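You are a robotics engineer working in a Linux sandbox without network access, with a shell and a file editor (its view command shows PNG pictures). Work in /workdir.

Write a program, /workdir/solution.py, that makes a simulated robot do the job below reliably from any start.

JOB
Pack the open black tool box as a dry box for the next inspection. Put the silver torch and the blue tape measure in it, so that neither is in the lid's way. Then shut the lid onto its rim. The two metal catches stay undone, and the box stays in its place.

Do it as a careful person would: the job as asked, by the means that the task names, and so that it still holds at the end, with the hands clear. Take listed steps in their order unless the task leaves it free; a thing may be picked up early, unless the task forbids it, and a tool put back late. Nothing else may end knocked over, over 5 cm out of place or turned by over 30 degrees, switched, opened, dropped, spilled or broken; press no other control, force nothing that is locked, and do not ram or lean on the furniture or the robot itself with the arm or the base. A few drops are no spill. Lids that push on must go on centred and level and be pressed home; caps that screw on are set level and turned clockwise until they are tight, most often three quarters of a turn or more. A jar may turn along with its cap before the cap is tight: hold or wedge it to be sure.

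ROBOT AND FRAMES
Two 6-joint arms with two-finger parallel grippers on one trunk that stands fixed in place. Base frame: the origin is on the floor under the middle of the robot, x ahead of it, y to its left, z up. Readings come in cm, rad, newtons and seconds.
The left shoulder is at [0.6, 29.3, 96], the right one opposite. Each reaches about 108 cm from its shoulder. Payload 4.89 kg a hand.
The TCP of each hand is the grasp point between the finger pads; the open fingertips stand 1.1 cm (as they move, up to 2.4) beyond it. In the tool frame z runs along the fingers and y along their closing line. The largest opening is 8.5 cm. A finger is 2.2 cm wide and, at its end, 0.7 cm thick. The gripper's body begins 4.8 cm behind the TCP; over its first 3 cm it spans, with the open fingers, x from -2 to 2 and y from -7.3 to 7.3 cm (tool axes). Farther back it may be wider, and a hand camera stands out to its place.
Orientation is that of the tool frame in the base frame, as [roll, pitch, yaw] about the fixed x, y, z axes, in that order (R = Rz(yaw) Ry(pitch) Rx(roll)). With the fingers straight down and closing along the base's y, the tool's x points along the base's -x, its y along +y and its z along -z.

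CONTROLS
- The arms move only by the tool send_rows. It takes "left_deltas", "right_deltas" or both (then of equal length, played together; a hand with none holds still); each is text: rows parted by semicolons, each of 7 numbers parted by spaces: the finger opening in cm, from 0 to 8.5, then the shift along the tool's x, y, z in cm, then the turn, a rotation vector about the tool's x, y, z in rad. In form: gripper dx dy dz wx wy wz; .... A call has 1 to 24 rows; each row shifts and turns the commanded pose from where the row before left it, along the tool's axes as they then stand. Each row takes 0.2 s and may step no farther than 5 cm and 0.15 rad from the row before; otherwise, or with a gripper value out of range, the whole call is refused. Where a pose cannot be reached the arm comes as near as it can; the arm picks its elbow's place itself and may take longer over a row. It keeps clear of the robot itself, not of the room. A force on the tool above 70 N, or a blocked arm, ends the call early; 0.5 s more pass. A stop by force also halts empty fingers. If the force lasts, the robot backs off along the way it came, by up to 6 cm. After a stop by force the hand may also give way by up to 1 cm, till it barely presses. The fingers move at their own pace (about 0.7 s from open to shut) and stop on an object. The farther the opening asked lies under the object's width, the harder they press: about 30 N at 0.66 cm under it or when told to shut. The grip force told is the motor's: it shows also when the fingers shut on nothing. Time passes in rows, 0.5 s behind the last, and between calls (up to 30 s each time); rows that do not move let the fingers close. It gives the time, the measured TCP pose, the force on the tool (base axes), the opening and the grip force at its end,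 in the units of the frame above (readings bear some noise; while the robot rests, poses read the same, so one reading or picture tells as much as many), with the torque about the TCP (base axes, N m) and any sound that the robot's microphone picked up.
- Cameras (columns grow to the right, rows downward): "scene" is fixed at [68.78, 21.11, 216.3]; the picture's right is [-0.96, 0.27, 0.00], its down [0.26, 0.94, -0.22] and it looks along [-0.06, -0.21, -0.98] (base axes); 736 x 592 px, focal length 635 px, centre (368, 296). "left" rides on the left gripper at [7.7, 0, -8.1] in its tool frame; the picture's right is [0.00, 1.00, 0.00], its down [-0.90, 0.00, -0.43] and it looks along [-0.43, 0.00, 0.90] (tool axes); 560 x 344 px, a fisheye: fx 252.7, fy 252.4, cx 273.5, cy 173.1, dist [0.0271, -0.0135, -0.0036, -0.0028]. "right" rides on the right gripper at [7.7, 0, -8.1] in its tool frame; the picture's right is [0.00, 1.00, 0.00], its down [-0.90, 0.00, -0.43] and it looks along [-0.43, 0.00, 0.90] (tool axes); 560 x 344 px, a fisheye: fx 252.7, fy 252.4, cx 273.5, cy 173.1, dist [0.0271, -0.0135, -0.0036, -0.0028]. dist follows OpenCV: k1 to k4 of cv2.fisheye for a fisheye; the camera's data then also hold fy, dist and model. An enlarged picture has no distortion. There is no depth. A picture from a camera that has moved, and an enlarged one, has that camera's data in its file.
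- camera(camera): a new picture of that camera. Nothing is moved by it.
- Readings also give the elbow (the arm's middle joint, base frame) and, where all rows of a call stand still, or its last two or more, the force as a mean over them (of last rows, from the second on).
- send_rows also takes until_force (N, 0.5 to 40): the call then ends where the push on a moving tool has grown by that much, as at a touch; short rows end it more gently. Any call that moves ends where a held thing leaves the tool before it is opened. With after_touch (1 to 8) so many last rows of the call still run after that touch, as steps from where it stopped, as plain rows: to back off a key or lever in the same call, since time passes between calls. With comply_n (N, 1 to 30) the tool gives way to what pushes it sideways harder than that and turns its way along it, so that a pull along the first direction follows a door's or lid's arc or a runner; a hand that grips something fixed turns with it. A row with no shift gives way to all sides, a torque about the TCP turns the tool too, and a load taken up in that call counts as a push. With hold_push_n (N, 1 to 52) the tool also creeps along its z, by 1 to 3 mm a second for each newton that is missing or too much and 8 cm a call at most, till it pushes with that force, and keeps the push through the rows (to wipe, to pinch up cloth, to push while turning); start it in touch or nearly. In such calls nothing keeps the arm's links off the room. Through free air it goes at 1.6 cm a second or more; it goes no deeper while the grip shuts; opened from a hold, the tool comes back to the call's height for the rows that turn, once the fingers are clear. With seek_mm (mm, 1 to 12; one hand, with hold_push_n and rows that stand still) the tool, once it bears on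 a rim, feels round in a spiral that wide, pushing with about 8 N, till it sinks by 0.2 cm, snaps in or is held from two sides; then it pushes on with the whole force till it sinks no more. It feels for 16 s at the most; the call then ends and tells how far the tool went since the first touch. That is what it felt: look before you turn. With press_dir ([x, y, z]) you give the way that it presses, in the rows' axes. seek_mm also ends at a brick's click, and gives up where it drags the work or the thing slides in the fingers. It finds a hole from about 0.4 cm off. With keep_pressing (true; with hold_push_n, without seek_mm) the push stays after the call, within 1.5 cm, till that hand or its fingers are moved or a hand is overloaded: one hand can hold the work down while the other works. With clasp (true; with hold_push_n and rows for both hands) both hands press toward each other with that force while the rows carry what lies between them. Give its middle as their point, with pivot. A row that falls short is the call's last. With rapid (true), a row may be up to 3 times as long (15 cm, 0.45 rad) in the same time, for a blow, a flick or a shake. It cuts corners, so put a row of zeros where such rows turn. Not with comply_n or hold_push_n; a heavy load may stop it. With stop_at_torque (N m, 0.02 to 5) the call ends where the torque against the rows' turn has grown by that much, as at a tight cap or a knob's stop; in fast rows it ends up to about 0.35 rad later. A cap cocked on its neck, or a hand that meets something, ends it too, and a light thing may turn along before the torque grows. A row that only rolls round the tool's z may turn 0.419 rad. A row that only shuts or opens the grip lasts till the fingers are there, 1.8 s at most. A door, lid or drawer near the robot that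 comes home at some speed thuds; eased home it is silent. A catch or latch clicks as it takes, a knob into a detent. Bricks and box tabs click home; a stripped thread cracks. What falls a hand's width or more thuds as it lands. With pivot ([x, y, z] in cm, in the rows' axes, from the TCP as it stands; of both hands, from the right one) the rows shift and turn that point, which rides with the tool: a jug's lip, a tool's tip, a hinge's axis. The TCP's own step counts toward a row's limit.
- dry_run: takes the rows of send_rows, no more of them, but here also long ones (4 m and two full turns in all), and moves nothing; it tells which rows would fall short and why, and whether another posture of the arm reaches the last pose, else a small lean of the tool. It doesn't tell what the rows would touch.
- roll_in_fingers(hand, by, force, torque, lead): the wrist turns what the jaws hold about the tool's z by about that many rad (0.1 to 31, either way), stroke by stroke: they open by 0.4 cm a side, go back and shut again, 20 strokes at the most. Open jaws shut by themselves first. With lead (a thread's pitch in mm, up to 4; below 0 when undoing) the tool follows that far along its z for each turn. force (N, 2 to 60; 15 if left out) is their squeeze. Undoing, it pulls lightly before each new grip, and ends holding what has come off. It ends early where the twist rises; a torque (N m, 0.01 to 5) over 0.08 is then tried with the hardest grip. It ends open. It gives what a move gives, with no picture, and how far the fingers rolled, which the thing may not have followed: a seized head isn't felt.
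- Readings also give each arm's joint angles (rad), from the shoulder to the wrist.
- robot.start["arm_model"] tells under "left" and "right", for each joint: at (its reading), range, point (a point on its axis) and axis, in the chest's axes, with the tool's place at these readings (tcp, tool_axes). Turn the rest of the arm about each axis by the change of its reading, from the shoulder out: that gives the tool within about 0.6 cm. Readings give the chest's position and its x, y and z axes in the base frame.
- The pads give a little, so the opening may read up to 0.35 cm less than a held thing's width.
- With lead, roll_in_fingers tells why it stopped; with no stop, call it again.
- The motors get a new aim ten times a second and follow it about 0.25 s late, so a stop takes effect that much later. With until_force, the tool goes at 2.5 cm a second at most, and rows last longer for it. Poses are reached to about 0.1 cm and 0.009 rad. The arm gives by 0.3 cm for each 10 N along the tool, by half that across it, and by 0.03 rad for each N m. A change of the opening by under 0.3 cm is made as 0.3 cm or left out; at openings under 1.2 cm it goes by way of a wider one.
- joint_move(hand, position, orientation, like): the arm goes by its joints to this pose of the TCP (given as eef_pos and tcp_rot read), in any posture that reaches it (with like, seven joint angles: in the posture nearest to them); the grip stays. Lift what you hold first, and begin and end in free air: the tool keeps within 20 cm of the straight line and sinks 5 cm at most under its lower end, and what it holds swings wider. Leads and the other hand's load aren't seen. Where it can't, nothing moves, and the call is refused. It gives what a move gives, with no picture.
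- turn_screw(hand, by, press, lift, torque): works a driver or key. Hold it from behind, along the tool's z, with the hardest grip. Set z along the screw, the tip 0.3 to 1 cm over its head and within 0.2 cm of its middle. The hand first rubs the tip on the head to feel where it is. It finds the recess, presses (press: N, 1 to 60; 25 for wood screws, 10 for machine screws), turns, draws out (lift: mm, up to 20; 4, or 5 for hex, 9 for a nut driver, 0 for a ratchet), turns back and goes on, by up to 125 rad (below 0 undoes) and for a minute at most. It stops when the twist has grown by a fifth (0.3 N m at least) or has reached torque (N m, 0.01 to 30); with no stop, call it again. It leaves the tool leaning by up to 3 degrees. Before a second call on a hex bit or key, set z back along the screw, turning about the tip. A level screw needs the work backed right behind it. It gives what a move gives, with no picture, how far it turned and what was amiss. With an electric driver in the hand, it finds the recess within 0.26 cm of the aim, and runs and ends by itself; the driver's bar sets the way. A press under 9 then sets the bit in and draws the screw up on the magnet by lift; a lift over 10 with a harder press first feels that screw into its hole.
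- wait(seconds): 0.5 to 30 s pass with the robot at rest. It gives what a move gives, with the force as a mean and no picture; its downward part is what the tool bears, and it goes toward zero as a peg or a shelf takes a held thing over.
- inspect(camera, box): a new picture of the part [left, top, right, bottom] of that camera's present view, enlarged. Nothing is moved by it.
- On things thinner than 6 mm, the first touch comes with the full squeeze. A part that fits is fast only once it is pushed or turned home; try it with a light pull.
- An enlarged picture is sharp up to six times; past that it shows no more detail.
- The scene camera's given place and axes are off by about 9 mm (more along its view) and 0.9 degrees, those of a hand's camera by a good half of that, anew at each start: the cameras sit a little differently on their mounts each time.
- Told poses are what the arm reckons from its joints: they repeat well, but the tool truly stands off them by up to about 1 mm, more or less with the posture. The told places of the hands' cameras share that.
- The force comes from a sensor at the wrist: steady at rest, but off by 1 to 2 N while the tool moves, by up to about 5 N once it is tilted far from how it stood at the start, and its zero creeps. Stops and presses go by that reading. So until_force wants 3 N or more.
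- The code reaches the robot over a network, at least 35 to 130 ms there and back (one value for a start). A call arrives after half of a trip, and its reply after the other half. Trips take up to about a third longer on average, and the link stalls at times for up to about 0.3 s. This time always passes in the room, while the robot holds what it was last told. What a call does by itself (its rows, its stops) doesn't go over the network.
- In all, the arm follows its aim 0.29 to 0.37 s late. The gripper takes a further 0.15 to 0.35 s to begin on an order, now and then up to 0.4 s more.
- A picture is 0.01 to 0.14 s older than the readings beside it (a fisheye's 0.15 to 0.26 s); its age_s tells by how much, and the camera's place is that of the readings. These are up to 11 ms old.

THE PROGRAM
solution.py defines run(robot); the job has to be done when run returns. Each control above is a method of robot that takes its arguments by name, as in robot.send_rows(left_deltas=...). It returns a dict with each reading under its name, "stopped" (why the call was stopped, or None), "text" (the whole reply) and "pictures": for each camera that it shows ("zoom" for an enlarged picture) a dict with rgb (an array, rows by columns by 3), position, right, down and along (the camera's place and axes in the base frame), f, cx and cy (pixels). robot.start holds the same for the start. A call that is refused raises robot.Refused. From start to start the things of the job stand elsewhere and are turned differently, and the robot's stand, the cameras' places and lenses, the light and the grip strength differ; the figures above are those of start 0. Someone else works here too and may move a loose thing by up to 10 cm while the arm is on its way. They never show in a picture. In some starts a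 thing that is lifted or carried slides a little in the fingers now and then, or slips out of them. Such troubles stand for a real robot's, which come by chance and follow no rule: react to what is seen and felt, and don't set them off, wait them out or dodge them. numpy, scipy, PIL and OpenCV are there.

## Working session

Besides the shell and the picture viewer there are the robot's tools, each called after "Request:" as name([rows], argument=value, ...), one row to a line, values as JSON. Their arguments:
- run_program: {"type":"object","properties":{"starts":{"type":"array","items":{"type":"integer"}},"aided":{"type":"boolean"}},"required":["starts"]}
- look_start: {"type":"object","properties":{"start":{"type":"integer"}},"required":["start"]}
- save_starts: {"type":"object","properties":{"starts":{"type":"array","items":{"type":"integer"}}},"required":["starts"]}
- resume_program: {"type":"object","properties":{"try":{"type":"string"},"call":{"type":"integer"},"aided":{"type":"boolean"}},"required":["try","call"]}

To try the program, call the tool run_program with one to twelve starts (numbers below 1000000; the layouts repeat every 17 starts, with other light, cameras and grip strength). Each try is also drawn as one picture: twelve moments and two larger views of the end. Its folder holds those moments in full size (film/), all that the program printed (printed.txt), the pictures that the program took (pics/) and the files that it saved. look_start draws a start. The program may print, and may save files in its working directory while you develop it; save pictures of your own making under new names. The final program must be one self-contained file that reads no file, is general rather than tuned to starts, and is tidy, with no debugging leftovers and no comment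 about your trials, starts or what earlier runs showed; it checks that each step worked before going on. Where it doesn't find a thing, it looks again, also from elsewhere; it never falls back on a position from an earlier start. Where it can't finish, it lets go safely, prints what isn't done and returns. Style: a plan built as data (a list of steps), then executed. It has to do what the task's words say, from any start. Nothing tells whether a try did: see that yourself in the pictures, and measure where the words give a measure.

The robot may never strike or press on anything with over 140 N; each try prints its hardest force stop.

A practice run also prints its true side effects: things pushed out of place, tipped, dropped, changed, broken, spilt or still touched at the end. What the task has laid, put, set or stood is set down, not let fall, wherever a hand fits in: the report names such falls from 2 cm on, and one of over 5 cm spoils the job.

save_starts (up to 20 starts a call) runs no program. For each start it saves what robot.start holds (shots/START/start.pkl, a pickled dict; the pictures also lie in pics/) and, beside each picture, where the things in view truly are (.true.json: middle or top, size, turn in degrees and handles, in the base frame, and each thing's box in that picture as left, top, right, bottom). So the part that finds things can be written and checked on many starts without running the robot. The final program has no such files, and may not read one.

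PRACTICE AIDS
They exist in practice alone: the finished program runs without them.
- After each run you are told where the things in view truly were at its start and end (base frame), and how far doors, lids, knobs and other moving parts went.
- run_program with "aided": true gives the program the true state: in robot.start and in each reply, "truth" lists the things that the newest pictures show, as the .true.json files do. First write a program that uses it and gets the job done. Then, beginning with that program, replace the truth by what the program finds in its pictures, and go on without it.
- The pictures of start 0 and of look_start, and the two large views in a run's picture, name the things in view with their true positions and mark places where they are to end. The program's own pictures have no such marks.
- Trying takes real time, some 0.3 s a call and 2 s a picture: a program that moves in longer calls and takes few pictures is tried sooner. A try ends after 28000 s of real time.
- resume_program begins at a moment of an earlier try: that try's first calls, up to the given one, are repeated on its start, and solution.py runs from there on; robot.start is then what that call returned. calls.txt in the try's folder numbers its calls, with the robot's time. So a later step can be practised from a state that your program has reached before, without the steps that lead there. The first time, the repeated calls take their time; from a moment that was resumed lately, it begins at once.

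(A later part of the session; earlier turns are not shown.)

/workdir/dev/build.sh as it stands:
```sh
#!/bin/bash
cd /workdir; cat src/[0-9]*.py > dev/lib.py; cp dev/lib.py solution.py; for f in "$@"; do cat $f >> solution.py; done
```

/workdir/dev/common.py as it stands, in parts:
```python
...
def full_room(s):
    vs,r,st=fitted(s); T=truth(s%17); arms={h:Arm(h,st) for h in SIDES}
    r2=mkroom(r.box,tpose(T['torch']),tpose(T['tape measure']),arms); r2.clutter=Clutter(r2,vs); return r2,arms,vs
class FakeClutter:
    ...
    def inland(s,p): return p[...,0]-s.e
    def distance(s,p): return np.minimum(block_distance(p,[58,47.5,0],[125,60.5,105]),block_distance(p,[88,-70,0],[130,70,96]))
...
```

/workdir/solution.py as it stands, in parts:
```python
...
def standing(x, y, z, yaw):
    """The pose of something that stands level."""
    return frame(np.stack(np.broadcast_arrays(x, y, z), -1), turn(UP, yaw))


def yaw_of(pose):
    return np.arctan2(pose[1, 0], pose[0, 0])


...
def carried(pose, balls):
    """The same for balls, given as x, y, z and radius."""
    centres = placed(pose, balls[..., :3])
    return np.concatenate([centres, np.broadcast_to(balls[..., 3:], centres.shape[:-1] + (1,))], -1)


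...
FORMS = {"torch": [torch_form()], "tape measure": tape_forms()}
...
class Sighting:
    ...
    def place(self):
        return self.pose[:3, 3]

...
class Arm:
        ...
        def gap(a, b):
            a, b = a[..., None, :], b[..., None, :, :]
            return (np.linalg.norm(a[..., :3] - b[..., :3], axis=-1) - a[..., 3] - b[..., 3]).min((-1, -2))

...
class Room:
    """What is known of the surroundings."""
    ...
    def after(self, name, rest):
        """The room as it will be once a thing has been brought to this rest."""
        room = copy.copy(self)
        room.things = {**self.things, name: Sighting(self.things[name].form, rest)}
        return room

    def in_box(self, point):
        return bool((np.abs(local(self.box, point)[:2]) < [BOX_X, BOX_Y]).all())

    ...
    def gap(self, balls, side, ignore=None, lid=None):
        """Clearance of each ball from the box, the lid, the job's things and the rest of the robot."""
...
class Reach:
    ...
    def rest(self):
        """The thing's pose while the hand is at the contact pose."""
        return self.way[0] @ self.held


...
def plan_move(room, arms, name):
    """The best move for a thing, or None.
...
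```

View /workdir/view/contents.png

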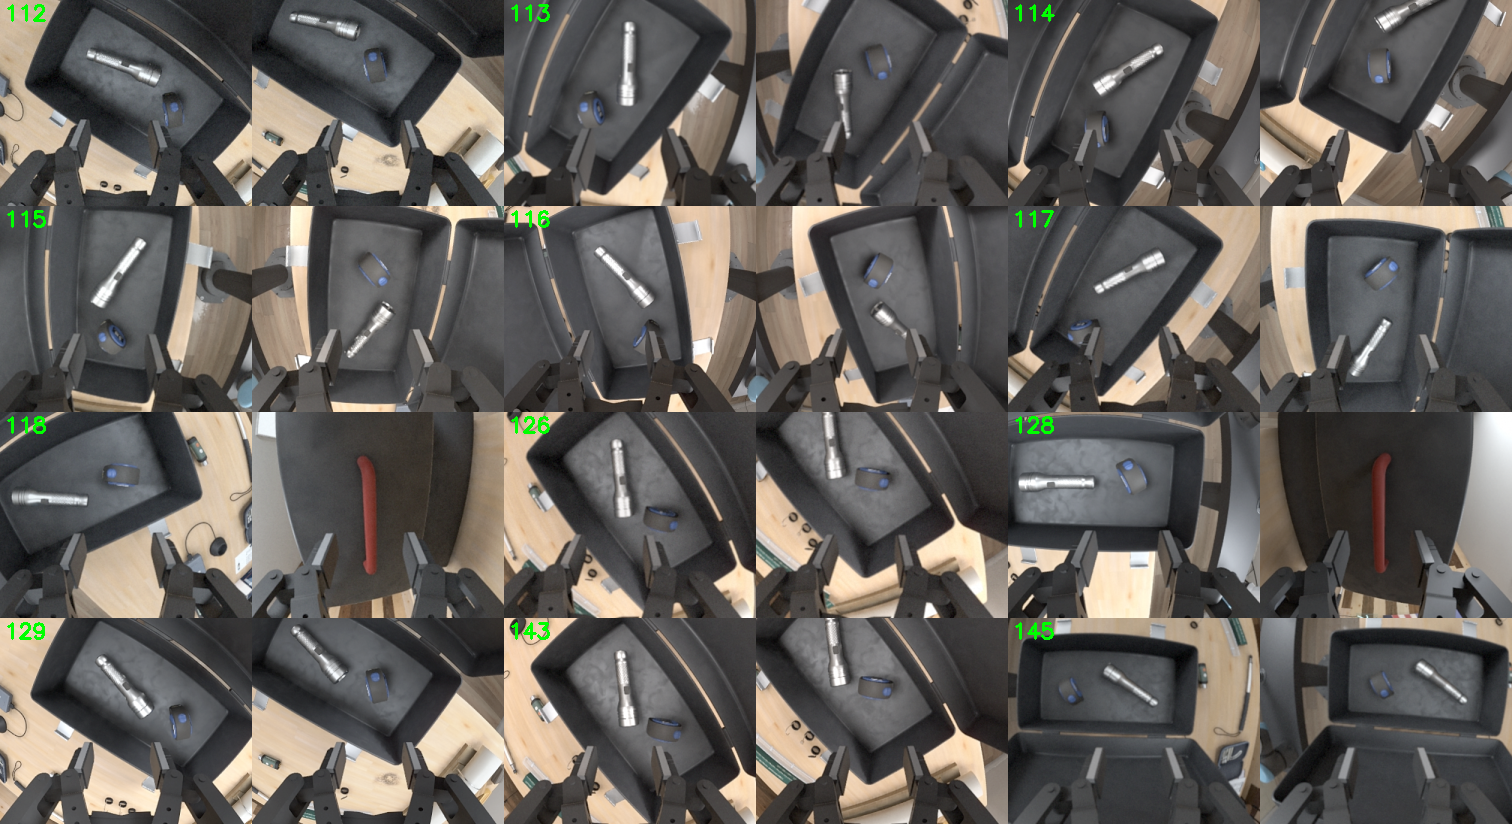

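View /workdir/runs/025_start145/film.png

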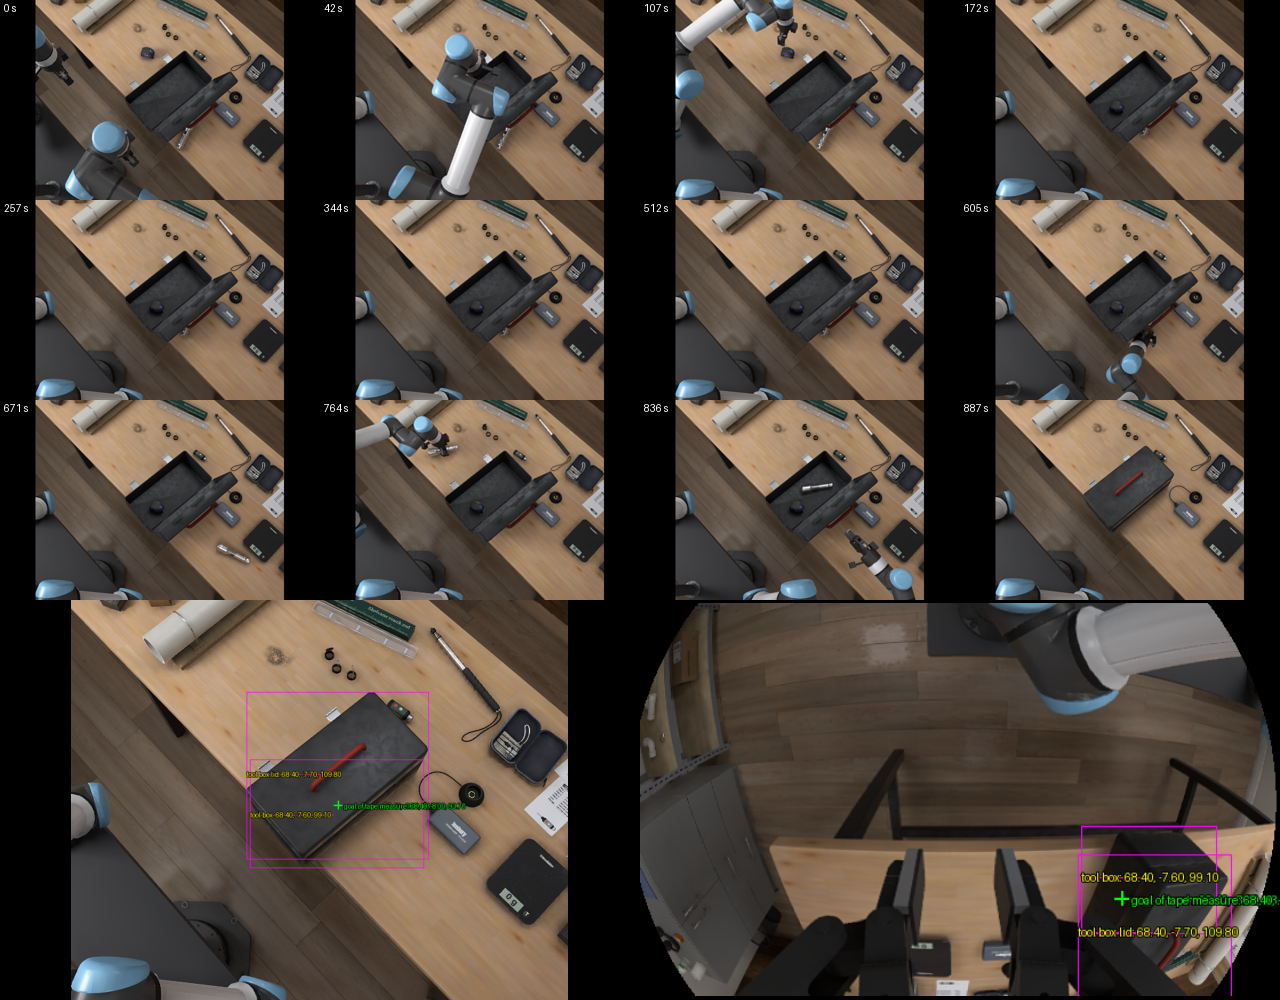

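```bash
cd /workdir; ls runs/025_start145/pics | grep png | sed -n 12,24p | cut -c1-5 | xargs; cat > dev/peek.py <<'EOF'


def run(robot):
    r = robot.wait(seconds=0.5)
    for camera in ('scene', 'right'):
        for t in robot.camera(camera=camera).get('truth', []):
            if t['name'] in ('torch', 'tool box'): print(camera, t)
EOF
dev/build.sh dev/peek.py
```

```text
042_r 048_l 052_l 057_l 061_l 067_l 069_s 076_l 084_r 089_s 091_s 094_l 099_l
```

Request:
resume_program(try="025_start145", call=108, aided=true)

```text
start 145: the program ran to its end; ended at 258 s after 3 calls; force stops 0; side effects: none; picture: runs/026_start145/film.png
truly, at the start (base frame, cm): torch middle [59.9, -29.0, 95.2], turned 19.0 degrees; tool box middle [68.4, -7.6, 99.1], turned 177.0 degrees; tape measure middle [76.8, 16.7, 96.3], turned -58.0 degrees; tool box lid middle [67.4, -25.6, 114.8], turned to 105.0 degrees (shut 0.0, open 105.0); right tool box catch middle [58.0, 6.1, 101.4], turned to 90.0 degrees (shut 0.0, open 90.0)
truly, at the end (base frame, cm): torch middle [66.1, -25.7, 95.2], turned 21.0 degrees; tool box middle [68.4, -7.6, 99.1], turned 177.0 degrees; tape measure middle [59.1, -9.2, 96.7], turned -64.0 degrees; tool box lid middle [67.4, -25.6, 114.8], turned to 105.0 degrees (shut 0.0, open 105.0)
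truly, parts that move: tool box lid turns from 0 (shut) to 105 (open) degrees: 105 at the start, 105 to 105 on the way, 105 at the end; right tool box catch turns from 0 (shut) to 90 (open) degrees: 90 at the start, 90 to 90 on the way, 90 at the end; left tool box catch turns from 0 (shut) to 90 (open) degrees: 90 at the start, 90 to 90 on the way, 90 at the end; kitchen scale tare button slides from 0 (shut) to 2 (open) mm: -0 at the start, -0 to -0 on the way, -0 at the end; long carton flap turns from 0 (shut) to 150 (open) degrees: 104.9 at the start, 104.9 to 104.9 on the way, 104.9 at the end; practice wall hatch turns from 0 (shut) to 130 (open) degrees: 0 at the start, 0 to 0 on the way, 0 at the end; case zip slides from 104 (shut) to 0 (open) mm: 0 at the start, 0 to 0 on the way, 0 at the end
scene {'name': 'torch', 'centre': [66.1, -25.7, 95.2], 'size': [16.7, 4.4, 4.4], 'yaw': 21.0, 'tilt': 0, 'foot_top_z': [93.0, 97.4], 'handles': [[63.9, -26.6, 94.8]]}
scene {'name': 'tool box', 'centre': [68.4, -7.6, 99.1], 'size': [40.0, 21.5, 12.3], 'yaw': 177.0, 'tilt': 0, 'foot_top_z': [93.0, 105.3]}
right {'name': 'torch', 'centre': [66.1, -25.7, 95.2], 'size': [16.7, 4.4, 4.4], 'yaw': 21.0, 'tilt': 0, 'foot_top_z': [93.0, 97.4], 'handles': [[63.9, -26.6, 94.8]]}
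right {'name': 'tool box', 'centre': [68.4, -7.6, 99.1], 'size': [40.0, 21.5, 12.3], 'yaw': 177.0, 'tilt': 0, 'foot_top_z': [93.0, 105.3]}
```

```bash
cd /workdir; dev/build.sh; md5sum solution.py; cat > dev/mkcases.py <<'EOF'
from common import *
cases=[]
for s in range(17,34):
    r,arms,vs=full_room(s); g=np.random.default_rng(s); r.bumps=[]
    pickle.dump((r.box,{n:(t.pose) for n,t in r.things.items()},r.arms,r.clutter,arms),open(f'/workdir/dev/room{s%17}.pkl','wb'))
    for name,seen in r.things.items():
        n=0
        for _ in range(300):
            d,a=g.uniform(4,10),g.uniform(0,2*np.pi)
            p=standing(seen.place[0]+d*np.cos(a),seen.place[1]+d*np.sin(a),seen.place[2],yaw_of(seen.pose)+g.uniform(-.35,.35))
            b=carried(p,seen.form.balls)
            if r.gap(b,None,name).min()<0.5 or (r.clutter.distance(b[:,:3])-b[:,3]).min()<0.3 or r.clutter.inland(b[:,:3]).min()<2: continue
            cases.append((s%17,name,p)); n+=1
            if n==24: break
pickle.dump(cases,open('/workdir/dev/cases.pkl','wb')); print(len(cases))
EOF
cat > dev/t33.py <<'EOF'
from common import *
cases=pickle.load(open('/workdir/dev/cases.pkl','rb')); part=int(sys.argv[1]); only=None
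if len(sys.argv)>2: only=set(pickle.load(open(sys.argv[2],'rb')))
def load(L):
    box,th,ra,cl,arms=pickle.load(open(f'/workdir/dev/room{L}.pkl','rb'))
    r=Room(); r.box=box; r.arms=ra; r.clutter=cl; r.things={n:Sighting(FORMS[n][0],p) for n,p in th.items()}; return r,arms
if __name__=='__main__':
    out={}
    for i,(L,name,p) in enumerate(cases):
        if i%2!=part or (only is not None and i not in only): continue
        r,arms=load(L); r=r.after(name,p); t=time.time(); m=plan_move(r,arms,name)
        out[i]=(None if m is None else (m.pick.cost,m.drop.cost,bool(r.in_box(m.drop.rest[:3,3]))), time.time()-t)
    pickle.dump(out,open(f'/workdir/dev/res{part}.pkl','wb'))
EOF
cat > dev/t34.py <<'EOF'
from common import *
cases=pickle.load(open('/workdir/dev/cases.pkl','rb'))
res={**pickle.load(open('/workdir/dev/res0.pkl','rb')),**pickle.load(open('/workdir/dev/res1.pkl','rb'))}
print(len(res),'none',sum(v[0] is None for v in res.values()),'pick>2',sum(v[0] is not None and v[0][0]>2 for v in res.values()),'max time %.0f'%max(v[1] for v in res.values()))
for L in range(17):
    for name in FORMS:
        v=[res[i][0] for i,c in enumerate(cases) if c[0]==L and c[1]==name and i in res]
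        bad=sum(x is None for x in v); hard=sum(x is not None and x[0]>2 for x in v)
        if bad or hard: print(L,name,len(v),'none',bad,'hard',hard)
if len(sys.argv)>1: pickle.dump([i for i,v in res.items() if v[0] is None or v[0][0]>1.5],open(sys.argv[1],'wb'))
EOF
cd dev; time python mkcases.py; export OMP_NUM_THREADS=1 OPENBLAS_NUM_THREADS=1; (timeout 500 python t33.py 0 & timeout 500 python t33.py 1; wait); python t34.py hard.pkl
```

```text
3e851f97a57704f92ab7f85d1b00ba2d  solution.py
816
816 none 17 pick>2 14 max time 13
3 torch 24 none 3 hard 0
4 torch 24 none 0 hard 1
4 tape measure 24 none 0 hard 1
5 torch 24 none 2 hard 2
6 tape measure 24 none 4 hard 3
9 torch 24 none 4 hard 2
15 torch 24 none 4 hard 4
16 tape measure 24 none 0 hard 1
real	0m8.854s
user	0m8.595s
sys	0m0.348s
```

```bash
cd /workdir && md5sum solution.py dev/final_v2.py && wc -l solution.py src/*.py && ls runs | tail -5
```

```text
3e851f97a57704f92ab7f85d1b00ba2d  solution.py
3e851f97a57704f92ab7f85d1b00ba2d  dev/final_v2.py
  1705 solution.py
    25 src/00_head.py
    91 src/10_geometry.py
   161 src/20_shapes.py
   110 src/30_arm.py
   156 src/40_room.py
   170 src/50_grasp.py
   116 src/55_lid.py
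   109 src/60_view.py
   114 src/65_findbox.py
    93 src/67_findthings.py
    65 src/68_clutter.py
   108 src/70_body.py
    53 src/75_eyes.py
   334 src/80_job.py
  3410 total
025_start128
025_start129
025_start143
025_start145
026_start145
```

```bash
cd /workdir && cat src/00_head.py src/20_shapes.py src/50_grasp.py
```

```text
"""Pack the torch and the tape measure into the tool box and ease its lid shut.

Lengths are in cm and angles in rad. A pose is a 4x4 matrix in the robot's base frame.
"""

import copy
import itertools
from dataclasses import dataclass, replace

import cv2
import numpy as np
from scipy import ndimage
from scipy.sparse import csr_matrix
from scipy.sparse.csgraph import dijkstra
from scipy.spatial.distance import cdist
from scipy.spatial.transform import Rotation

SIDES = ("left", "right")
FULL_OPENING = 8.5


class Trouble(Exception):
    """A step cannot be finished."""


# ---------------------------------------------------------------- shapes of the things

# Box frame: origin under its middle, x along the hinge, y towards the hinge, z up.
# Lid frame: origin on the hinge, axes as those of the box while the lid is shut.
BOX_X, BOX_Y, BOX_Z = 19.92, 10.35, 12.05
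WALL = 0.4
HINGE = np.array([0.0, 10.6, 12.4])
LID_OPEN = np.radians(105)
LID_FRONT, LID_DEPTH = -20.97, 5.37
TAB_FRONT, TAB_UNDER, TAB_TOP = -22.25, 0.25, 0.95
BAR = np.array([0.0, -10.6, 8.65])
BAR_WIDTH = 1.25
CATCH_X = 11.2


def lid_pose(box, angle):
    return box @ frame(HINGE, turn([-1, 0, 0], angle))


def body_distance(points):
    """Distance from points of the box frame to its walls and catches."""
    outer = block_distance(points, [-BOX_X, -BOX_Y, 0], [BOX_X, BOX_Y, BOX_Z])
    inner = block_distance(points, [WALL - BOX_X, WALL - BOX_Y, -99], [BOX_X - WALL, BOX_Y - WALL, 99])
    folded = np.concatenate([np.abs(points[..., :1]), points[..., 1:]], -1)
    catch = block_distance(folded, [CATCH_X - 2.3, -15.5, 6.8], [CATCH_X + 2.3, -BOX_Y, 10.0])
    return np.minimum(np.maximum(outer, -inner), catch)


def lid_distance(points):
    """Distance from points of the lid frame to the lid with its tabs and handle."""
    outer = block_distance(points, [-BOX_X, LID_FRONT, 0], [BOX_X, -0.2, LID_DEPTH])
    inner = block_distance(points, [WALL - BOX_X, LID_FRONT + WALL, -99], [BOX_X - WALL, -0.6, LID_DEPTH - WALL])
    tabs = block_distance(points, [-13.6, TAB_FRONT, 0], [13.6, LID_FRONT, 1.2])
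    handle = block_distance(points, [-7.5, BAR[1] - 0.7, LID_DEPTH], [7.5, BAR[1] + 0.7, BAR[2] + 0.7])
    return np.minimum(np.maximum(outer, -inner), np.minimum(tabs, handle))


def rounded_slab(half_x, half_y, radius, z, middle_y=0.0):
    """Corners of a level rectangle with rounded corners."""
    angle = np.linspace(0, np.pi / 2, 5)
    quarter = np.column_stack([half_x + radius * (np.cos(angle) - 1), half_y + radius * (np.sin(angle) - 1), 0 * angle])
    return np.vstack([quarter * [sx, sy, 0] for sx in (-1, 1) for sy in (-1, 1)]) + [0, middle_y, z]


def box_parts(box, angle, margin=0.0):
    """The box and its lid as two convex parts."""
    def slabs(layers, middle_y):
        return np.vstack([rounded_slab(BOX_X + margin - inset, BOX_Y + margin - inset, 1.25, z, middle_y)
                          for inset, z in layers])

    body = slabs([(0.19, 0), (0, BOX_Z + margin)], 0)
    lid = slabs([(0, 0.08 - margin), (0, LID_DEPTH + margin - 0.27), (0.3, LID_DEPTH + margin)], LID_FRONT + BOX_Y)
    return [placed(box, body), placed(lid_pose(box, angle), lid)]


def box_fittings(box, angle):
    """Roomy convex parts round the catches, the carry handle and the lid's tabs."""
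    catches = [placed(box, grid([x - 3, x + 3], [-16.0, -BOX_Y], [6.3, 10.6])) for x in (-CATCH_X, CATCH_X)]
    on_lid = [grid([-8.3, 8.3], [-11.8, -9.4], [LID_DEPTH, 9.7])]
    on_lid += [grid([x - half, x + half], [TAB_FRONT - 0.3, LID_FRONT], [0, 1.4])
               for x, half in ((0, 3.7), (-CATCH_X, 2.6), (CATCH_X, 2.6))]
    return catches + [placed(lid_pose(box, angle), part) for part in on_lid]


@dataclass
class Hold:
    """A place at which a thing can be gripped."""

    frame: np.ndarray      # in the thing's frame: its origin goes between the pads, which close along its y
    width: float           # across the jaws
    slide: float           # how far the thing may slide down in them and still be held
    pitches: tuple         # leans of the hand about y, either way, in degrees
    rolls: tuple = ()      # the same about x
    dislike: float = 0.0
    round: bool = False    # the thing keeps its pose when it is gripped with a roll

    def opening(self, spare):
        return min(self.width + spare, FULL_OPENING)


@dataclass
class Form:
    """One way in which a thing rests. Its frame lies under its middle, with z up."""

    balls: np.ndarray      # x, y, z and radius of the balls that fill it
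    parts: list            # convex parts as (corners, whether the part has the thing's colour)
    colour: str
    sure: float            # the score from which a match in the pictures is this thing
    holds: list


def ring(centre, radius, first, second):
    angle = np.linspace(0, 2 * np.pi, 16, endpoint=False)[:, None]
    return centre + radius * (np.cos(angle) * first + np.sin(angle) * second)


def torch_form():
    """The torch, lying with its head at +x. Its flanks and ends mirror the bench, so only its core looks silver."""
    def axis(x):
        return np.array([x, 0, 1.93 + 0.055 * x])

    def radius(x):
        return np.interp(x, [2.6, 4.6], [1.5, 2.2])

    def core(*stations):
        return np.vstack([ring(axis(x) + 0.15 * radius(x) * UP, 0.7 * radius(x), [0, 1, 0], UP) for x in stations])

    balls = np.array([[*axis(x), radius(x) + 0.15] for x in (-7, -5, -3, -1, 1, 3, 5, 6.8)])
    holds = [Hold(frame(axis(x)), 3.0, 2.0, (15, 30, 45, 55), (10, 20, 30), dislike, True)
             for x, dislike in ((-2, 0), (-4, 0.5))]
    parts = [(core(-8.2, 2.6), True), (core(2.6, 4.6, 8.2), True), (core(-8.3), False), (core(8.3), False)]
    return Form(balls, parts, "silver", 0.6, holds)


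def tape_forms():
    """The tape measure standing on its sole, and lying on either cheek."""
    hub, x, y = np.array([-0.25, 0, 3.35]), np.array([1.0, 0, 0]), np.array([0, 1.0, 0])
    foot = grid([0, 3.55], [-1.5, 1.5], [0, 2.5])
    case = np.vstack([foot] + [ring(hub + side * y, 3.3, x, UP) for side in (-1.5, 1.5)])
    parts = [(case, False), (ring(hub + 3.45 * unit(0.85 * x + UP), 0.9, y, unit(x - 0.85 * UP)), True)]
    parts += [(np.vstack([ring(hub + side * k * y, 2.7, x, UP) for k in (1.55, 1.9)]), True) for side in (-1, 1)]
    balls = np.column_stack([grid([-1.7, 1.7], [0], [2.0, 4.8]), np.full(4, 2.15)])
    by_cheeks = Hold(frame(hub + 0.25 * UP), 3.4, 5.0, (15, 30, 45, 60), (8, 16))
    by_ends = Hold(standing(0, 0, 3.9, np.pi / 2), 7.2, 4.0, (15, 30, 45), dislike=0.5)
    forms = [Form(balls, parts, "blue", 0.35, [by_cheeks, by_ends])]
    for side in (-1, 1):
        lying = frame([0, side * hub[2], 1.7], turn(x, side * np.pi / 2))
        holds = [Hold(standing(0, 0, 1.7, yaw), width, 3.0, (15, 30, 45), dislike=0.3 * yaw)
                 for yaw, width in ((0, 6.7), (np.pi / 2, 7.2))]
        turned = [(placed(lying, corners), blue) for corners, blue in parts]
        forms.append(Form(carried(lying, balls), turned, "blue", 0.35, holds))
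    return forms


FORMS = {"torch": [torch_form()], "tape measure": tape_forms()}


@dataclass
class Sighting:
    form: Form
    pose: np.ndarray
    score: float = 0.0

    def balls(self):
        return carried(self.pose, self.form.balls)

    @property
    def place(self):
        return self.pose[:3, 3]

    @property
    def sure(self):
        return self.score >= self.form.sure

    def bears_out(self, other):
        """Whether this is a fair match at about the same pose as another sighting."""
        return (self.score > 0.6 * self.form.sure and self.form is other.form
                and np.linalg.norm(self.place - other.place) < 1.5
                and np.cos(yaw_of(self.pose) - yaw_of(other.pose)) > np.cos(0.22))


# ---------------------------------------------------------------- planning the moves

STANDOFF = 9.0
WAY_POSES = 4
DETOUR = 1.5     # cost of setting a thing down on the way to the box


def ways_out(poses, top):
    """Three ways from each pose up to a height: back then up, straight back, and straight up."""
    back = -poses[:, :3, 2]
    part = np.arange(1, WAY_POSES + 1)[:, None] / WAY_POSES
    ways = []
    for first, second in ((back, 0 * back + UP), (back, back), (0 * back + UP, 0 * back + UP)):
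        near = STANDOFF * first[:, None]
        rest = np.maximum(top - poses[:, 2, 3] - near[:, 0, 2], 0.1) / np.maximum(second[:, 2], 0.2)
        offsets = np.concatenate([0 * near, part * near, near + part * (rest[:, None] * second)[:, None]], 1)
        ways.append(shifted(poses[:, None], offsets))
    return np.stack(ways, 1)


def grips(hold, opening):
    """Tool poses in the thing's frame, with the thing's pose in the tool frame and a cost for each."""
    found, tip = [], fingertip(hold.width)
    corners = np.vstack([grid([-1.1, 1.1], [-w / 2 - 0.7, w / 2 + 0.7], [fingertip(w)]) for w in (hold.width, opening)])
    for pitch, roll, flip in grid(either_way(*hold.pitches), either_way(*hold.rolls), [0, np.pi]):
        square = turn([0, 1, 0], pitch) @ np.diag([-1.0, 1, -1]) @ turn(UP, flip)
        axes = turn([1, 0, 0], roll) @ square
        lowest = hold.frame[2, 3] + (corners @ axes.T)[:, 2].min()
        back = max(tip - 1.7, (0.3 - lowest) / -axes[2, 2])
        sight = unit(axes @ (CAMERA_IN_TOOL[:3, 3] - [0, 0, STANDOFF]))
        if tip - back < 0.25 or sight[2] < 0.5:
            continue
        tool, gripped = (hold.frame @ frame(-back * way[:, 2], way) for way in (axes, axes if hold.round else square))
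        shallow = max(1.2 - tip + back, 0)
        cost = hold.dislike + 0.35 * pitch ** 2 + (1.5 if hold.round else 8) * roll ** 2 + 0.8 * shallow ** 2
        found.append((tool, np.linalg.inv(gripped), cost))
    return [np.array(column) for column in zip(*found)]


@dataclass
class Reach:
    """A way for one hand between a contact pose (first) and free air (last)."""

    side: str
    way: np.ndarray
    opening: float
    hold: Hold
    held: np.ndarray      # the thing's pose in the tool frame
    cost: float

    @property
    def rest(self):
        """The thing's pose while the hand is at the contact pose."""
        return self.way[0] @ self.held


@dataclass
class Move:
    """A pick-up and a set-down of a thing."""

    name: str
    pick: Reach
    drop: Reach
    cost: float


def rests_in_box(room, arm, form):
    """Poses of a thing on the box's floor, with a cost each: best off the walls, with half the box left free."""
    spots = grid(np.linspace(-15, 15, 11), [-4.5, -2, 0, 2, 4.5], np.radians(np.arange(0, 360, 15)))
    rests = standing(spots[:, 0], spots[:, 1], WALL, spots[:, 2])
    balls = carried(rests, form.balls)
    spare = ([BOX_X - WALL, BOX_Y - WALL] - np.abs(balls[..., :2]) - balls[..., 3:]).min((-1, -2))
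    half = np.tanh(0.15 * spots[:, 0])
    cost = 0.6 * squeeze(spare, 1.5, 4.5) + 0.25 * (1 - np.abs(half)) - 0.1 * half * room.box[1, 0] * arm.mirror[1]
    return room.box @ rests[np.isfinite(cost)], cost[np.isfinite(cost)]


def rests_on_bench(room, arms, name, form):
    """Poses of a thing on the bare bench, each with the cost of taking it on from there into the box."""
    spots = grid(np.arange(44, 86, 3.5), np.arange(-52, 53, 4.0), np.radians(np.arange(0, 360, 30)))
    rests = standing(spots[:, 0], spots[:, 1], room.bench, spots[:, 2])
    balls = carried(rests, form.balls)
    spare = np.minimum(room.gap(balls, None, name), room.clutter.bare_round(balls[..., :3]) - balls[..., 3]).min(-1)
    rests, spare = rests[spare > 1.5], spare[spare > 1.5]
    hold, onward = form.holds[0], np.full(len(rests), np.inf)
    opening = hold.opening(2.6)
    for tool, held, wish in zip(*grips(replace(hold, pitches=(15, 45), rolls=()), opening)):
        ways = ways_out(rests @ tool, room.bench + CRUISE + 7)[:, 0, ::4]
        for arm in arms.values():
            drop = plan_set_down(room, arm, name, form, hold, held, *rests_in_box(room, arm, form))
            if drop is not None:
                onward = np.minimum(onward, wish + drop.cost + room.strain(arm, ways, opening, ignore=name))
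    cost = onward + 0.6 * squeeze(spare, 1.5, 6)
    return rests[cost < 4], cost[cost < 4]


def plan_set_down(room, arm, name, form, hold, held, rests, wish, joints=None):
    """The best way to set a held thing down at one of these rests, coming from a posture; None if there is none."""
    ways = ways_out(rests @ np.linalg.inv(held), room.bench + CRUISE + 7)
    load, opening = carried(held, form.balls), hold.opening(1.8)
    wish = wish + room.shunned(ways[:, 0, 0])
    if joints is not None:
        wish = wish + np.nan_to_num(np.abs(arm.inverse(ways[:, 0, 0]) - joints)) @ [0.4, 0.1, 0.1, 0.1, 0.1, 0.05]
    at_rest = room.strain(arm, ways[:, 0, :1], opening, load, name) + wish
    best = np.argsort(at_rest)[:min(np.isfinite(at_rest).sum(), 80)]
    ways, wish = ways[best].reshape(-1, *ways.shape[2:]), np.repeat(wish[best], ways.shape[1])
    cost = room.strain(arm, ways, opening, load, name) + wish
    if not np.isfinite(cost).any():
        return None
    return Reach(arm.side, ways[cost.argmin()], opening, hold, held, cost.min())


def pick_ups(room, arms, name):
    """All the ways to take hold of a thing, the best first."""
    seen, options = room.things[name], []
    for hold, (spare, penalty) in itertools.product(seen.form.holds, ((2.6, 0), (1.4, 0.6))):
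        opening = hold.opening(spare)
        tools, helds, wishes = grips(hold, opening)
        all_ways = ways_out(seen.pose @ tools, room.bench + CRUISE + 7)
        for arm in arms.values():
            cost = np.stack([room.strain(arm, ways, opening, carried(helds, seen.form.balls), name)
                             for ways in np.swapaxes(all_ways, 0, 1)], 1) + [0, 0.03, 0.06]
            cost[np.abs((seen.pose @ tools)[:, 2, 1]) > 0.05, 2] = np.inf     # rolled jaws cannot come straight down
            total = cost.min(1) + wishes + penalty + room.shunned(seen.pose @ tools)
            options += [Reach(arm.side, all_ways[i, cost[i].argmin()], opening, hold, helds[i], total[i])
                        for i in np.flatnonzero(np.isfinite(total))]
    return sorted(options, key=lambda reach: reach.cost)


def plan_move(room, arms, name):
    """The best move for a thing, or None.

    It goes into the box, unless the lid bars the arm that can take it: then it goes to where the other arm can.
    """
    form, options, best = room.things[name].form, pick_ups(room, arms, name), None
    for detour in (0, DETOUR):
        rests, tried = {}, set()
        for pick in options:
            if best is not None and pick.cost + detour + 0.5 > best.cost:
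                break
            arm, grip = arms[pick.side], (pick.side, pick.held.tobytes())
            if grip in tried:
                continue
            tried.add(grip)
            if not rests:
                rests = (dict.fromkeys(SIDES, rests_on_bench(room, arms, name, form)) if detour else
                         {side: rests_in_box(room, arms[side], form) for side in SIDES})
            posture = arm.inverse(pick.way[0])
            drop = plan_set_down(room, arm, name, form, pick.hold, pick.held, *rests[pick.side], posture)
            if drop is not None and (best is None or pick.cost + drop.cost + detour < best.cost):
                best = Move(name, pick, drop, pick.cost + drop.cost + detour)
    return best


def plan_packing(room, arms, waiting):
    """The best first move, such that it also leaves a way for the thing that comes after it; or None."""
    best, best_cost = None, np.inf
    for name in waiting:
        move = plan_move(room, arms, name)
        if move is None:
            continue
        later = [plan_move(room.after(name, move.drop.rest), arms, other) for other in waiting if other != name]
        cost = move.cost + sum(99 if then is None else then.cost for then in later)
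        if cost < best_cost - 0.3:
            best, best_cost = move, cost
        if best_cost < 2:
            break
    return best
```

```bash
cd /workdir && cat src/80_job.py
```

```text
# ---------------------------------------------------------------- the job

BENCH_TILES = grid([56, 82], [-52, -26, 0, 26, 52])
SEARCH_ROUNDS = ([], [(62, -35), (62, 35)], [(70, -55), (70, -15), (70, 15), (70, 55)])     # where the hands go to look
BOX_FITS = 0.5     # share of the box's outline that has to be found in the pictures
TOUCH = 8          # newtons at which a hand has met something
BEARING = 11       # newtons at which a held thing bears on the ground
LID_PACES = {"reach": dict(step=1.0, until_force=TOUCH), "hook": dict(step=0.4, until_force=25),
             "swing": dict(step=0.8, angle=0.05, until_force=25), "land": dict(step=0.15, until_force=TOUCH),
             "leave": dict(step=1.0)}


def nearer_side(point):
    return SIDES[int(point[1] < 0)]


class Job:
    """The steps of the job, with all that is known of the scene."""

    def __init__(self, robot):
        self.room = Room()
        self.body = Body(robot, self.room)
        self.eyes = Eyes(self.body)
        self.survey = []     # the views from which the box was measured
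        self.laid = set()    # the things that a hand has set down in the box

    def clear_hands(self):
        for side in SIDES:
            self.body.park(side)

    # ---- the box

    def measure_box(self):
        """Find the box from afar, then fit it and the cameras' mounts to views from several sides."""
        room, eyes = self.room, self.eyes
        views = eyes.first_views()
        room.box, support = find_box(views, eyes.mounts.values())
        self.clear_hands()
        views.append(eyes.look("scene"))
        for distances in ([40, 48], [56, 62]):
            if support < BOX_FITS + 0.1:
                for side in SIDES:
                    views += eyes.look_round(side, np.array([70, 0, room.bench]), [68], 2)
                room.box, support = find_box(views, eyes.mounts.values())
            if support >= BOX_FITS:
                for side in SIDES:
                    views += eyes.look_round(side, placed(room.box, [[0, 3, 10]])[0], distances, 3)
                room.box, support = fit_box(views, room.box, LID_OPEN, (2, 1.2, 0.6, 0.3, 0.3), eyes.mounts.values())
            if support >= BOX_FITS:
                self.survey = views
                return
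        raise Trouble("the open box was not found")

    def box_has_moved(self, *cameras):
        """Whether fresh views show the open box off its known place; if so, the new place is noted."""
        room, views = self.room, [self.eyes.look(camera) for camera in cameras]
        here = outline_support(views, room.box, LID_OPEN)
        box, there = fit_box(views, room.box, LID_OPEN, (2, 1, 0.5, 0.3))
        if max(here, there) < BOX_FITS:
            fits = [fit_box(views, guess, LID_OPEN, (4, 3, 2, 1, 0.5)) for guess in [box] + box_guesses(views)]
            box, there = max(fits, key=lambda fit: fit[1])
        convincing = there > max(here + 0.15, np.clip(4 * here, BOX_FITS / 2, BOX_FITS))
        if not convincing or np.abs(placed(box - room.box, [[BOX_X, 0, 0], [-BOX_X, 0, 0]])).max() < 0.4:
            return False
        room.box = box
        print("The box has been moved.")
        return True

    # ---- finding the things

    def find_things(self):
        close = [view for name in FORMS for view in self.locate(name, self.survey)]
        self.room.clutter = Clutter(self.room, self.survey + close)

    def locate(self, name, views):
        """Find a thing on the bench or in the box, and make sure of it from near by; gives the near views."""
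        room, eyes = self.room, self.eyes
        room.things.pop(name, None)
        for stations in SEARCH_ROUNDS:
            if stations:
                views = [view for x, y in stations
                         for view in eyes.look_round(nearer_side([x, y]), np.array([x, y, room.bench]), [40, 48], 2)]
            candidates = find_thing(room, views, name, BENCH_TILES, 14, False)
            candidates += find_thing(room, views, name, placed(room.box, [[-9, 0, 0], [9, 0, 0]]), 12, True)
            tried = []
            for seen in sorted(candidates, key=lambda seen: -seen.score):
                if seen.score < 0.5 * seen.form.sure or any(np.linalg.norm(seen.place - place) < 8 for place in tried):
                    continue
                tried.append(seen.place)
                close = eyes.look_round(nearer_side(seen.place), seen.place + 2 * UP, [25, 32, 40], 2, True)
                in_box = room.in_box(seen.place)
                for view in reversed(close):
                    if self.note(name, find_thing(room, [view], name, [seen.place], 13, in_box)[0], in_box):
                        return close
        raise Trouble(f"the {name} was not found")

    def note(self, name, seen, in_box):
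        """Take a sighting for the thing's pose if it is sure and lies on the right side of the box's walls."""
        if not seen.sure or self.room.in_box(seen.place) != in_box:
            return False
        self.room.things[name] = seen
        return True

    def confirm(self, name, view, expected):
        return self.note(name, find_again(self.room, view, name, expected), self.room.in_box(expected.place))

    def search_again(self, name):
        self.clear_hands()
        self.box_has_moved("scene")
        self.room.clutter.add(self.room, self.locate(name, [self.eyes.look("scene")]))

    # ---- packing

    def is_packed(self, name):
        return name in self.laid and self.room.in_box(self.room.things[name].place)

    def pack_next(self):
        """Put one more thing into the box; the one on its open side had best go first, which makes room there.

        A thing that slips into the box is taken up and set down again, unless it cannot be gripped there.
        """
        room = self.room
        waiting = sorted((name for name in FORMS if not self.is_packed(name)),
                         key=lambda name: local(room.box, room.things[name].place)[1])
        for tries_left in range(12, -1, -1):
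            move = plan_packing(room, self.body.arms, waiting)
            if move is None:
                for name in waiting:
                    self.search_again(name)
            elif not self.move_thing(move.name, move.pick, move.drop):
                self.search_again(move.name)
            if move is None or tries_left == 0:
                self.laid.update(name for name in waiting if room.in_box(room.things[name].place))
            if not waiting or any(self.is_packed(name) for name in waiting):
                return
        raise Trouble(f"no way was found to bring the {' or the '.join(waiting)} into the box")

    def move_thing(self, name, pick, drop):
        """One go at a planned move; gives whether it is known afterwards where the thing is.

        The hand looks at the thing from a little way off, and again with the fingers round it. If that leaves
        a doubt, it draws back for a better look before it grips.
        """
        body, room, side = self.body, self.room, pick.side
        known = False
        stopped = (body.travel(side, pick.way[-1])
                   or body.follow(side, pick.way[:WAY_POSES - 1:-1], pick.opening, until_force=TOUCH))
        if not stopped:
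            for looked_twice in (False, True):
                planned = room.things[name]
                seen = find_again(room, self.eyes.look(side), name, planned)
                known = self.note(name, seen, room.in_box(planned.place))
                if not seen.bears_out(planned) or not self.adjust(name, pick, planned):
                    break
                known, seen = False, room.things[name]
                if body.follow(side, pick.way[WAY_POSES::-1], until_force=TOUCH):
                    break
                if looked_twice or find_again(room, self.eyes.look(side), name, seen).bears_out(seen):
                    body.grip(side, 0)
                    if body.holds(side, pick.hold.width):
                        return self.deliver(name, pick, drop)
                    break
                body.follow(side, pick.way[1:WAY_POSES + 1], step=1.5)
        if not known:
            room.bumps.append(pick.way[0])
        self.back_out(pick)
        return known

    def adjust(self, name, pick, planned):
        """Shift a pick-up to where the thing was last seen; gives whether its way is still free."""
        way = self.room.things[name].pose @ np.linalg.inv(planned.pose) @ pick.way
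        if self.room.strain(self.body.arms[pick.side], way[None], pick.opening, ignore=name)[0] > pick.cost + 0.7:
            return False
        pick.way = way
        return True

    def back_out(self, reach):
        """If the hand is on this way, open it and take it back along the way to free air."""
        body, side = self.body, reach.side
        distance = np.linalg.norm(reach.way[:, :3, 3] - body.pose(side)[:3, 3], axis=1)
        if distance.min() < 5:
            if body.asked[side] < reach.opening:
                body.grip(side, reach.opening)
            body.follow(side, reach.way[min(distance.argmin() + 1, len(distance) - 1):], step=1.5)

    def deliver(self, name, pick, drop):
        """Carry the gripped thing to its rest and set it down; gives whether it was then seen there."""
        body, room, side = self.body, self.room, pick.side
        form = room.things.pop(name).form
        sagged = np.linalg.inv(pick.way[0]) @ shifted(pick.rest, -0.7 * pick.hold.slide * UP)
        load, for_box = np.vstack(carried(np.stack([pick.held, sagged]), form.balls)), room.in_box(drop.rest[:3, 3])
        self.laid.discard(name)
        body.follow(side, pick.way[1:], step=1.2)
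        for tries_left in range(5, -1, -1):
            if not body.holds(side, pick.hold.width):
                break
            amiss = body.travel(side, drop.way[-1], load) or self.box_has_moved(side, "scene")
            if not amiss and body.holds(side, pick.hold.width) and self.set_down(drop):
                if room.in_box(drop.rest[:3, 3]):
                    self.laid.add(name)
                self.back_out(drop)
                return self.confirm(name, self.eyes.look(side), Sighting(form, drop.rest))
            arm = body.arms[side]
            rests = rests_in_box(room, arm, form) if for_box else rests_on_bench(room, body.arms, name, form)
            drop = plan_set_down(room, arm, name, form, pick.hold, pick.held, *rests, body.joints(side))
            if drop is None or tries_left < 3:
                drop = pick     # back to where it was taken
        if body.holds(side, pick.hold.width):
            raise Trouble(f"the {name} could not be set down")
        print(f"The {name} has slipped out of the fingers.")
        body.grip(side, pick.opening)
        return False

    def set_down(self, drop):
        """Lower the held thing till it bears on the ground; gives whether it does, and else goes up again."""
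        body, side, contact = self.body, drop.side, drop.way[0]
        down = np.concatenate([drop.way[:0:-1], shifted(contact, np.outer([0.9, -1.5], UP))])
        body.follow(side, down, step=0.5, until_force=BEARING)
        height = body.pose(side)[2, 3]
        if body.holds(side, drop.hold.width):
            if height < contact[2, 3] + drop.hold.slide + 0.5:
                return True
            self.room.bumps.append(contact)
        body.follow(side, drop.way[drop.way[:, 2, 3] >= min(height, drop.way[-1, 2, 3])], step=1.5)
        return False

    def check_contents(self):
        """See from above that both things lie on the box's floor, well under its rim; pack again what does not."""
        for _ in range(3):
            for name in FORMS:
                seen = self.room.things[name]
                views = self.eyes.look_round(nearer_side(seen.place), seen.place + 2 * UP, [32, 40], 1, True)
                if not any(self.confirm(name, view, seen) for view in views):
                    self.search_again(name)
            missed = [name for name in FORMS if not self.is_packed(name)]
            if not missed:
                return
            for _ in missed:
                self.pack_next()
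        raise Trouble(f"the {missed[0]} is not seen on the box's floor")

    # ---- the lid

    def shut_lid(self):
        """Ease the lid down and see that it lies on the rim; if it still stands open, try another way."""
        body, room, eyes = self.body, self.room, self.eyes
        for _ in range(6):
            plan = plan_lid(room, body.arms)
            if plan is None:
                raise Trouble("neither arm has a free way to shut the lid")
            side, way = plan
            if body.travel(side, way[0].poses[0]):
                room.bumps.append(way[0].poses[-1])
                self.clear_hands()
                continue
            if self.box_has_moved(side, "scene"):
                continue
            self.lead_lid(side, way)
            room.lid = measure_lid([eyes.look(side), eyes.look("scene")], room.box)[0]
            views = eyes.look_round(side, placed(room.box, [[0, -4, 12]])[0], [40, 48], 2)
            room.lid, room.box, support = measure_lid(views + [eyes.look("scene")], room.box)
            if room.lid == 0 and support > 0.7 * BOX_FITS:
                return
            if room.lid < LID_OPEN:
                raise Trouble("the lid is not seen to lie on its rim")
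            room.bumps.append(way[0].poses[-1])
        raise Trouble("the lid still stands open")

    def lead_lid(self, side, way):
        """Go along a way that shuts the lid; if something is amiss before the lid is down, take the hand back."""
        body, offset = self.body, np.zeros(3)
        for number, stretch in enumerate(way):
            if stretch.kind in LID_PACES:
                amiss = body.follow(side, shifted(stretch.poses, offset), stretch.openings, **LID_PACES[stretch.kind])
            else:
                amiss = body.grip(side, stretch.openings[-1])
            if stretch.kind == "pinch":
                amiss = not body.holds(side, BAR_WIDTH)
            elif stretch.kind == "reach":
                amiss = self.box_has_moved(side, "scene") or amiss
            elif stretch.kind == "land":
                offset = body.pose(side)[:3, 3] - stretch.poses[-1, :3, 3]
            if amiss and stretch.angles[-1] > 0:
                self.retrace(side, way[:number + 1])
                return

    def retrace(self, side, way):
        """Go back along these stretches, from wherever the hand has got to in the last."""
        body = self.body
        for stretch in reversed(way):
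            reached = np.linalg.norm(stretch.poses[:, :3, 3] - body.pose(side)[:3, 3], axis=1).argmin()
            if stretch.kind in LID_PACES:
                body.follow(side, stretch.poses[reached::-1], stretch.openings[reached::-1], step=0.8, angle=0.05)
            else:
                body.grip(side, stretch.openings[0])

    def let_go(self):
        """Lower whatever a hand still holds till it bears on something, open that hand, and take both clear."""
        body = self.body
        for side in SIDES:
            if body.asked[side] == 0 and body.width(side) > 0.5:
                above = body.pose(side)
                below = shifted(above, (self.room.bench - above[2, 3]) * UP)
                if not body.follow(side, below, step=0.5, until_force=TOUCH):
                    raise Trouble(f"the {side} hand found nothing to set its load on")
                body.grip(side, min(body.width(side) + 1.8, FULL_OPENING))
                body.follow(side, above, step=1.5)
        self.clear_hands()


PLAN = [
    ("find and measure the open box", Job.measure_box),
    ("find the torch and the tape measure", Job.find_things),
    ("put the first of the two into the box", Job.pack_next),
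    ("put the second into the box", Job.pack_next),
    ("see that both lie inside, under the rim", Job.check_contents),
    ("shut the lid onto its rim", Job.shut_lid),
    ("take the hands clear", Job.clear_hands),
]


def run(robot):
    job = Job(robot)
    for number, (label, step) in enumerate(PLAN):
        try:
            step(job)
        except Exception as trouble:     # whatever the cause, the hands have to end empty and clear
            print(f"Stopped: {trouble}. Not done: " + "; ".join(label for label, _ in PLAN[number:]) + ".")
            try:
                job.let_go()
            except Exception as further:
                print(f"The hands are not clear: {further}.")
            return
        print(f"Done: {label}.")
```

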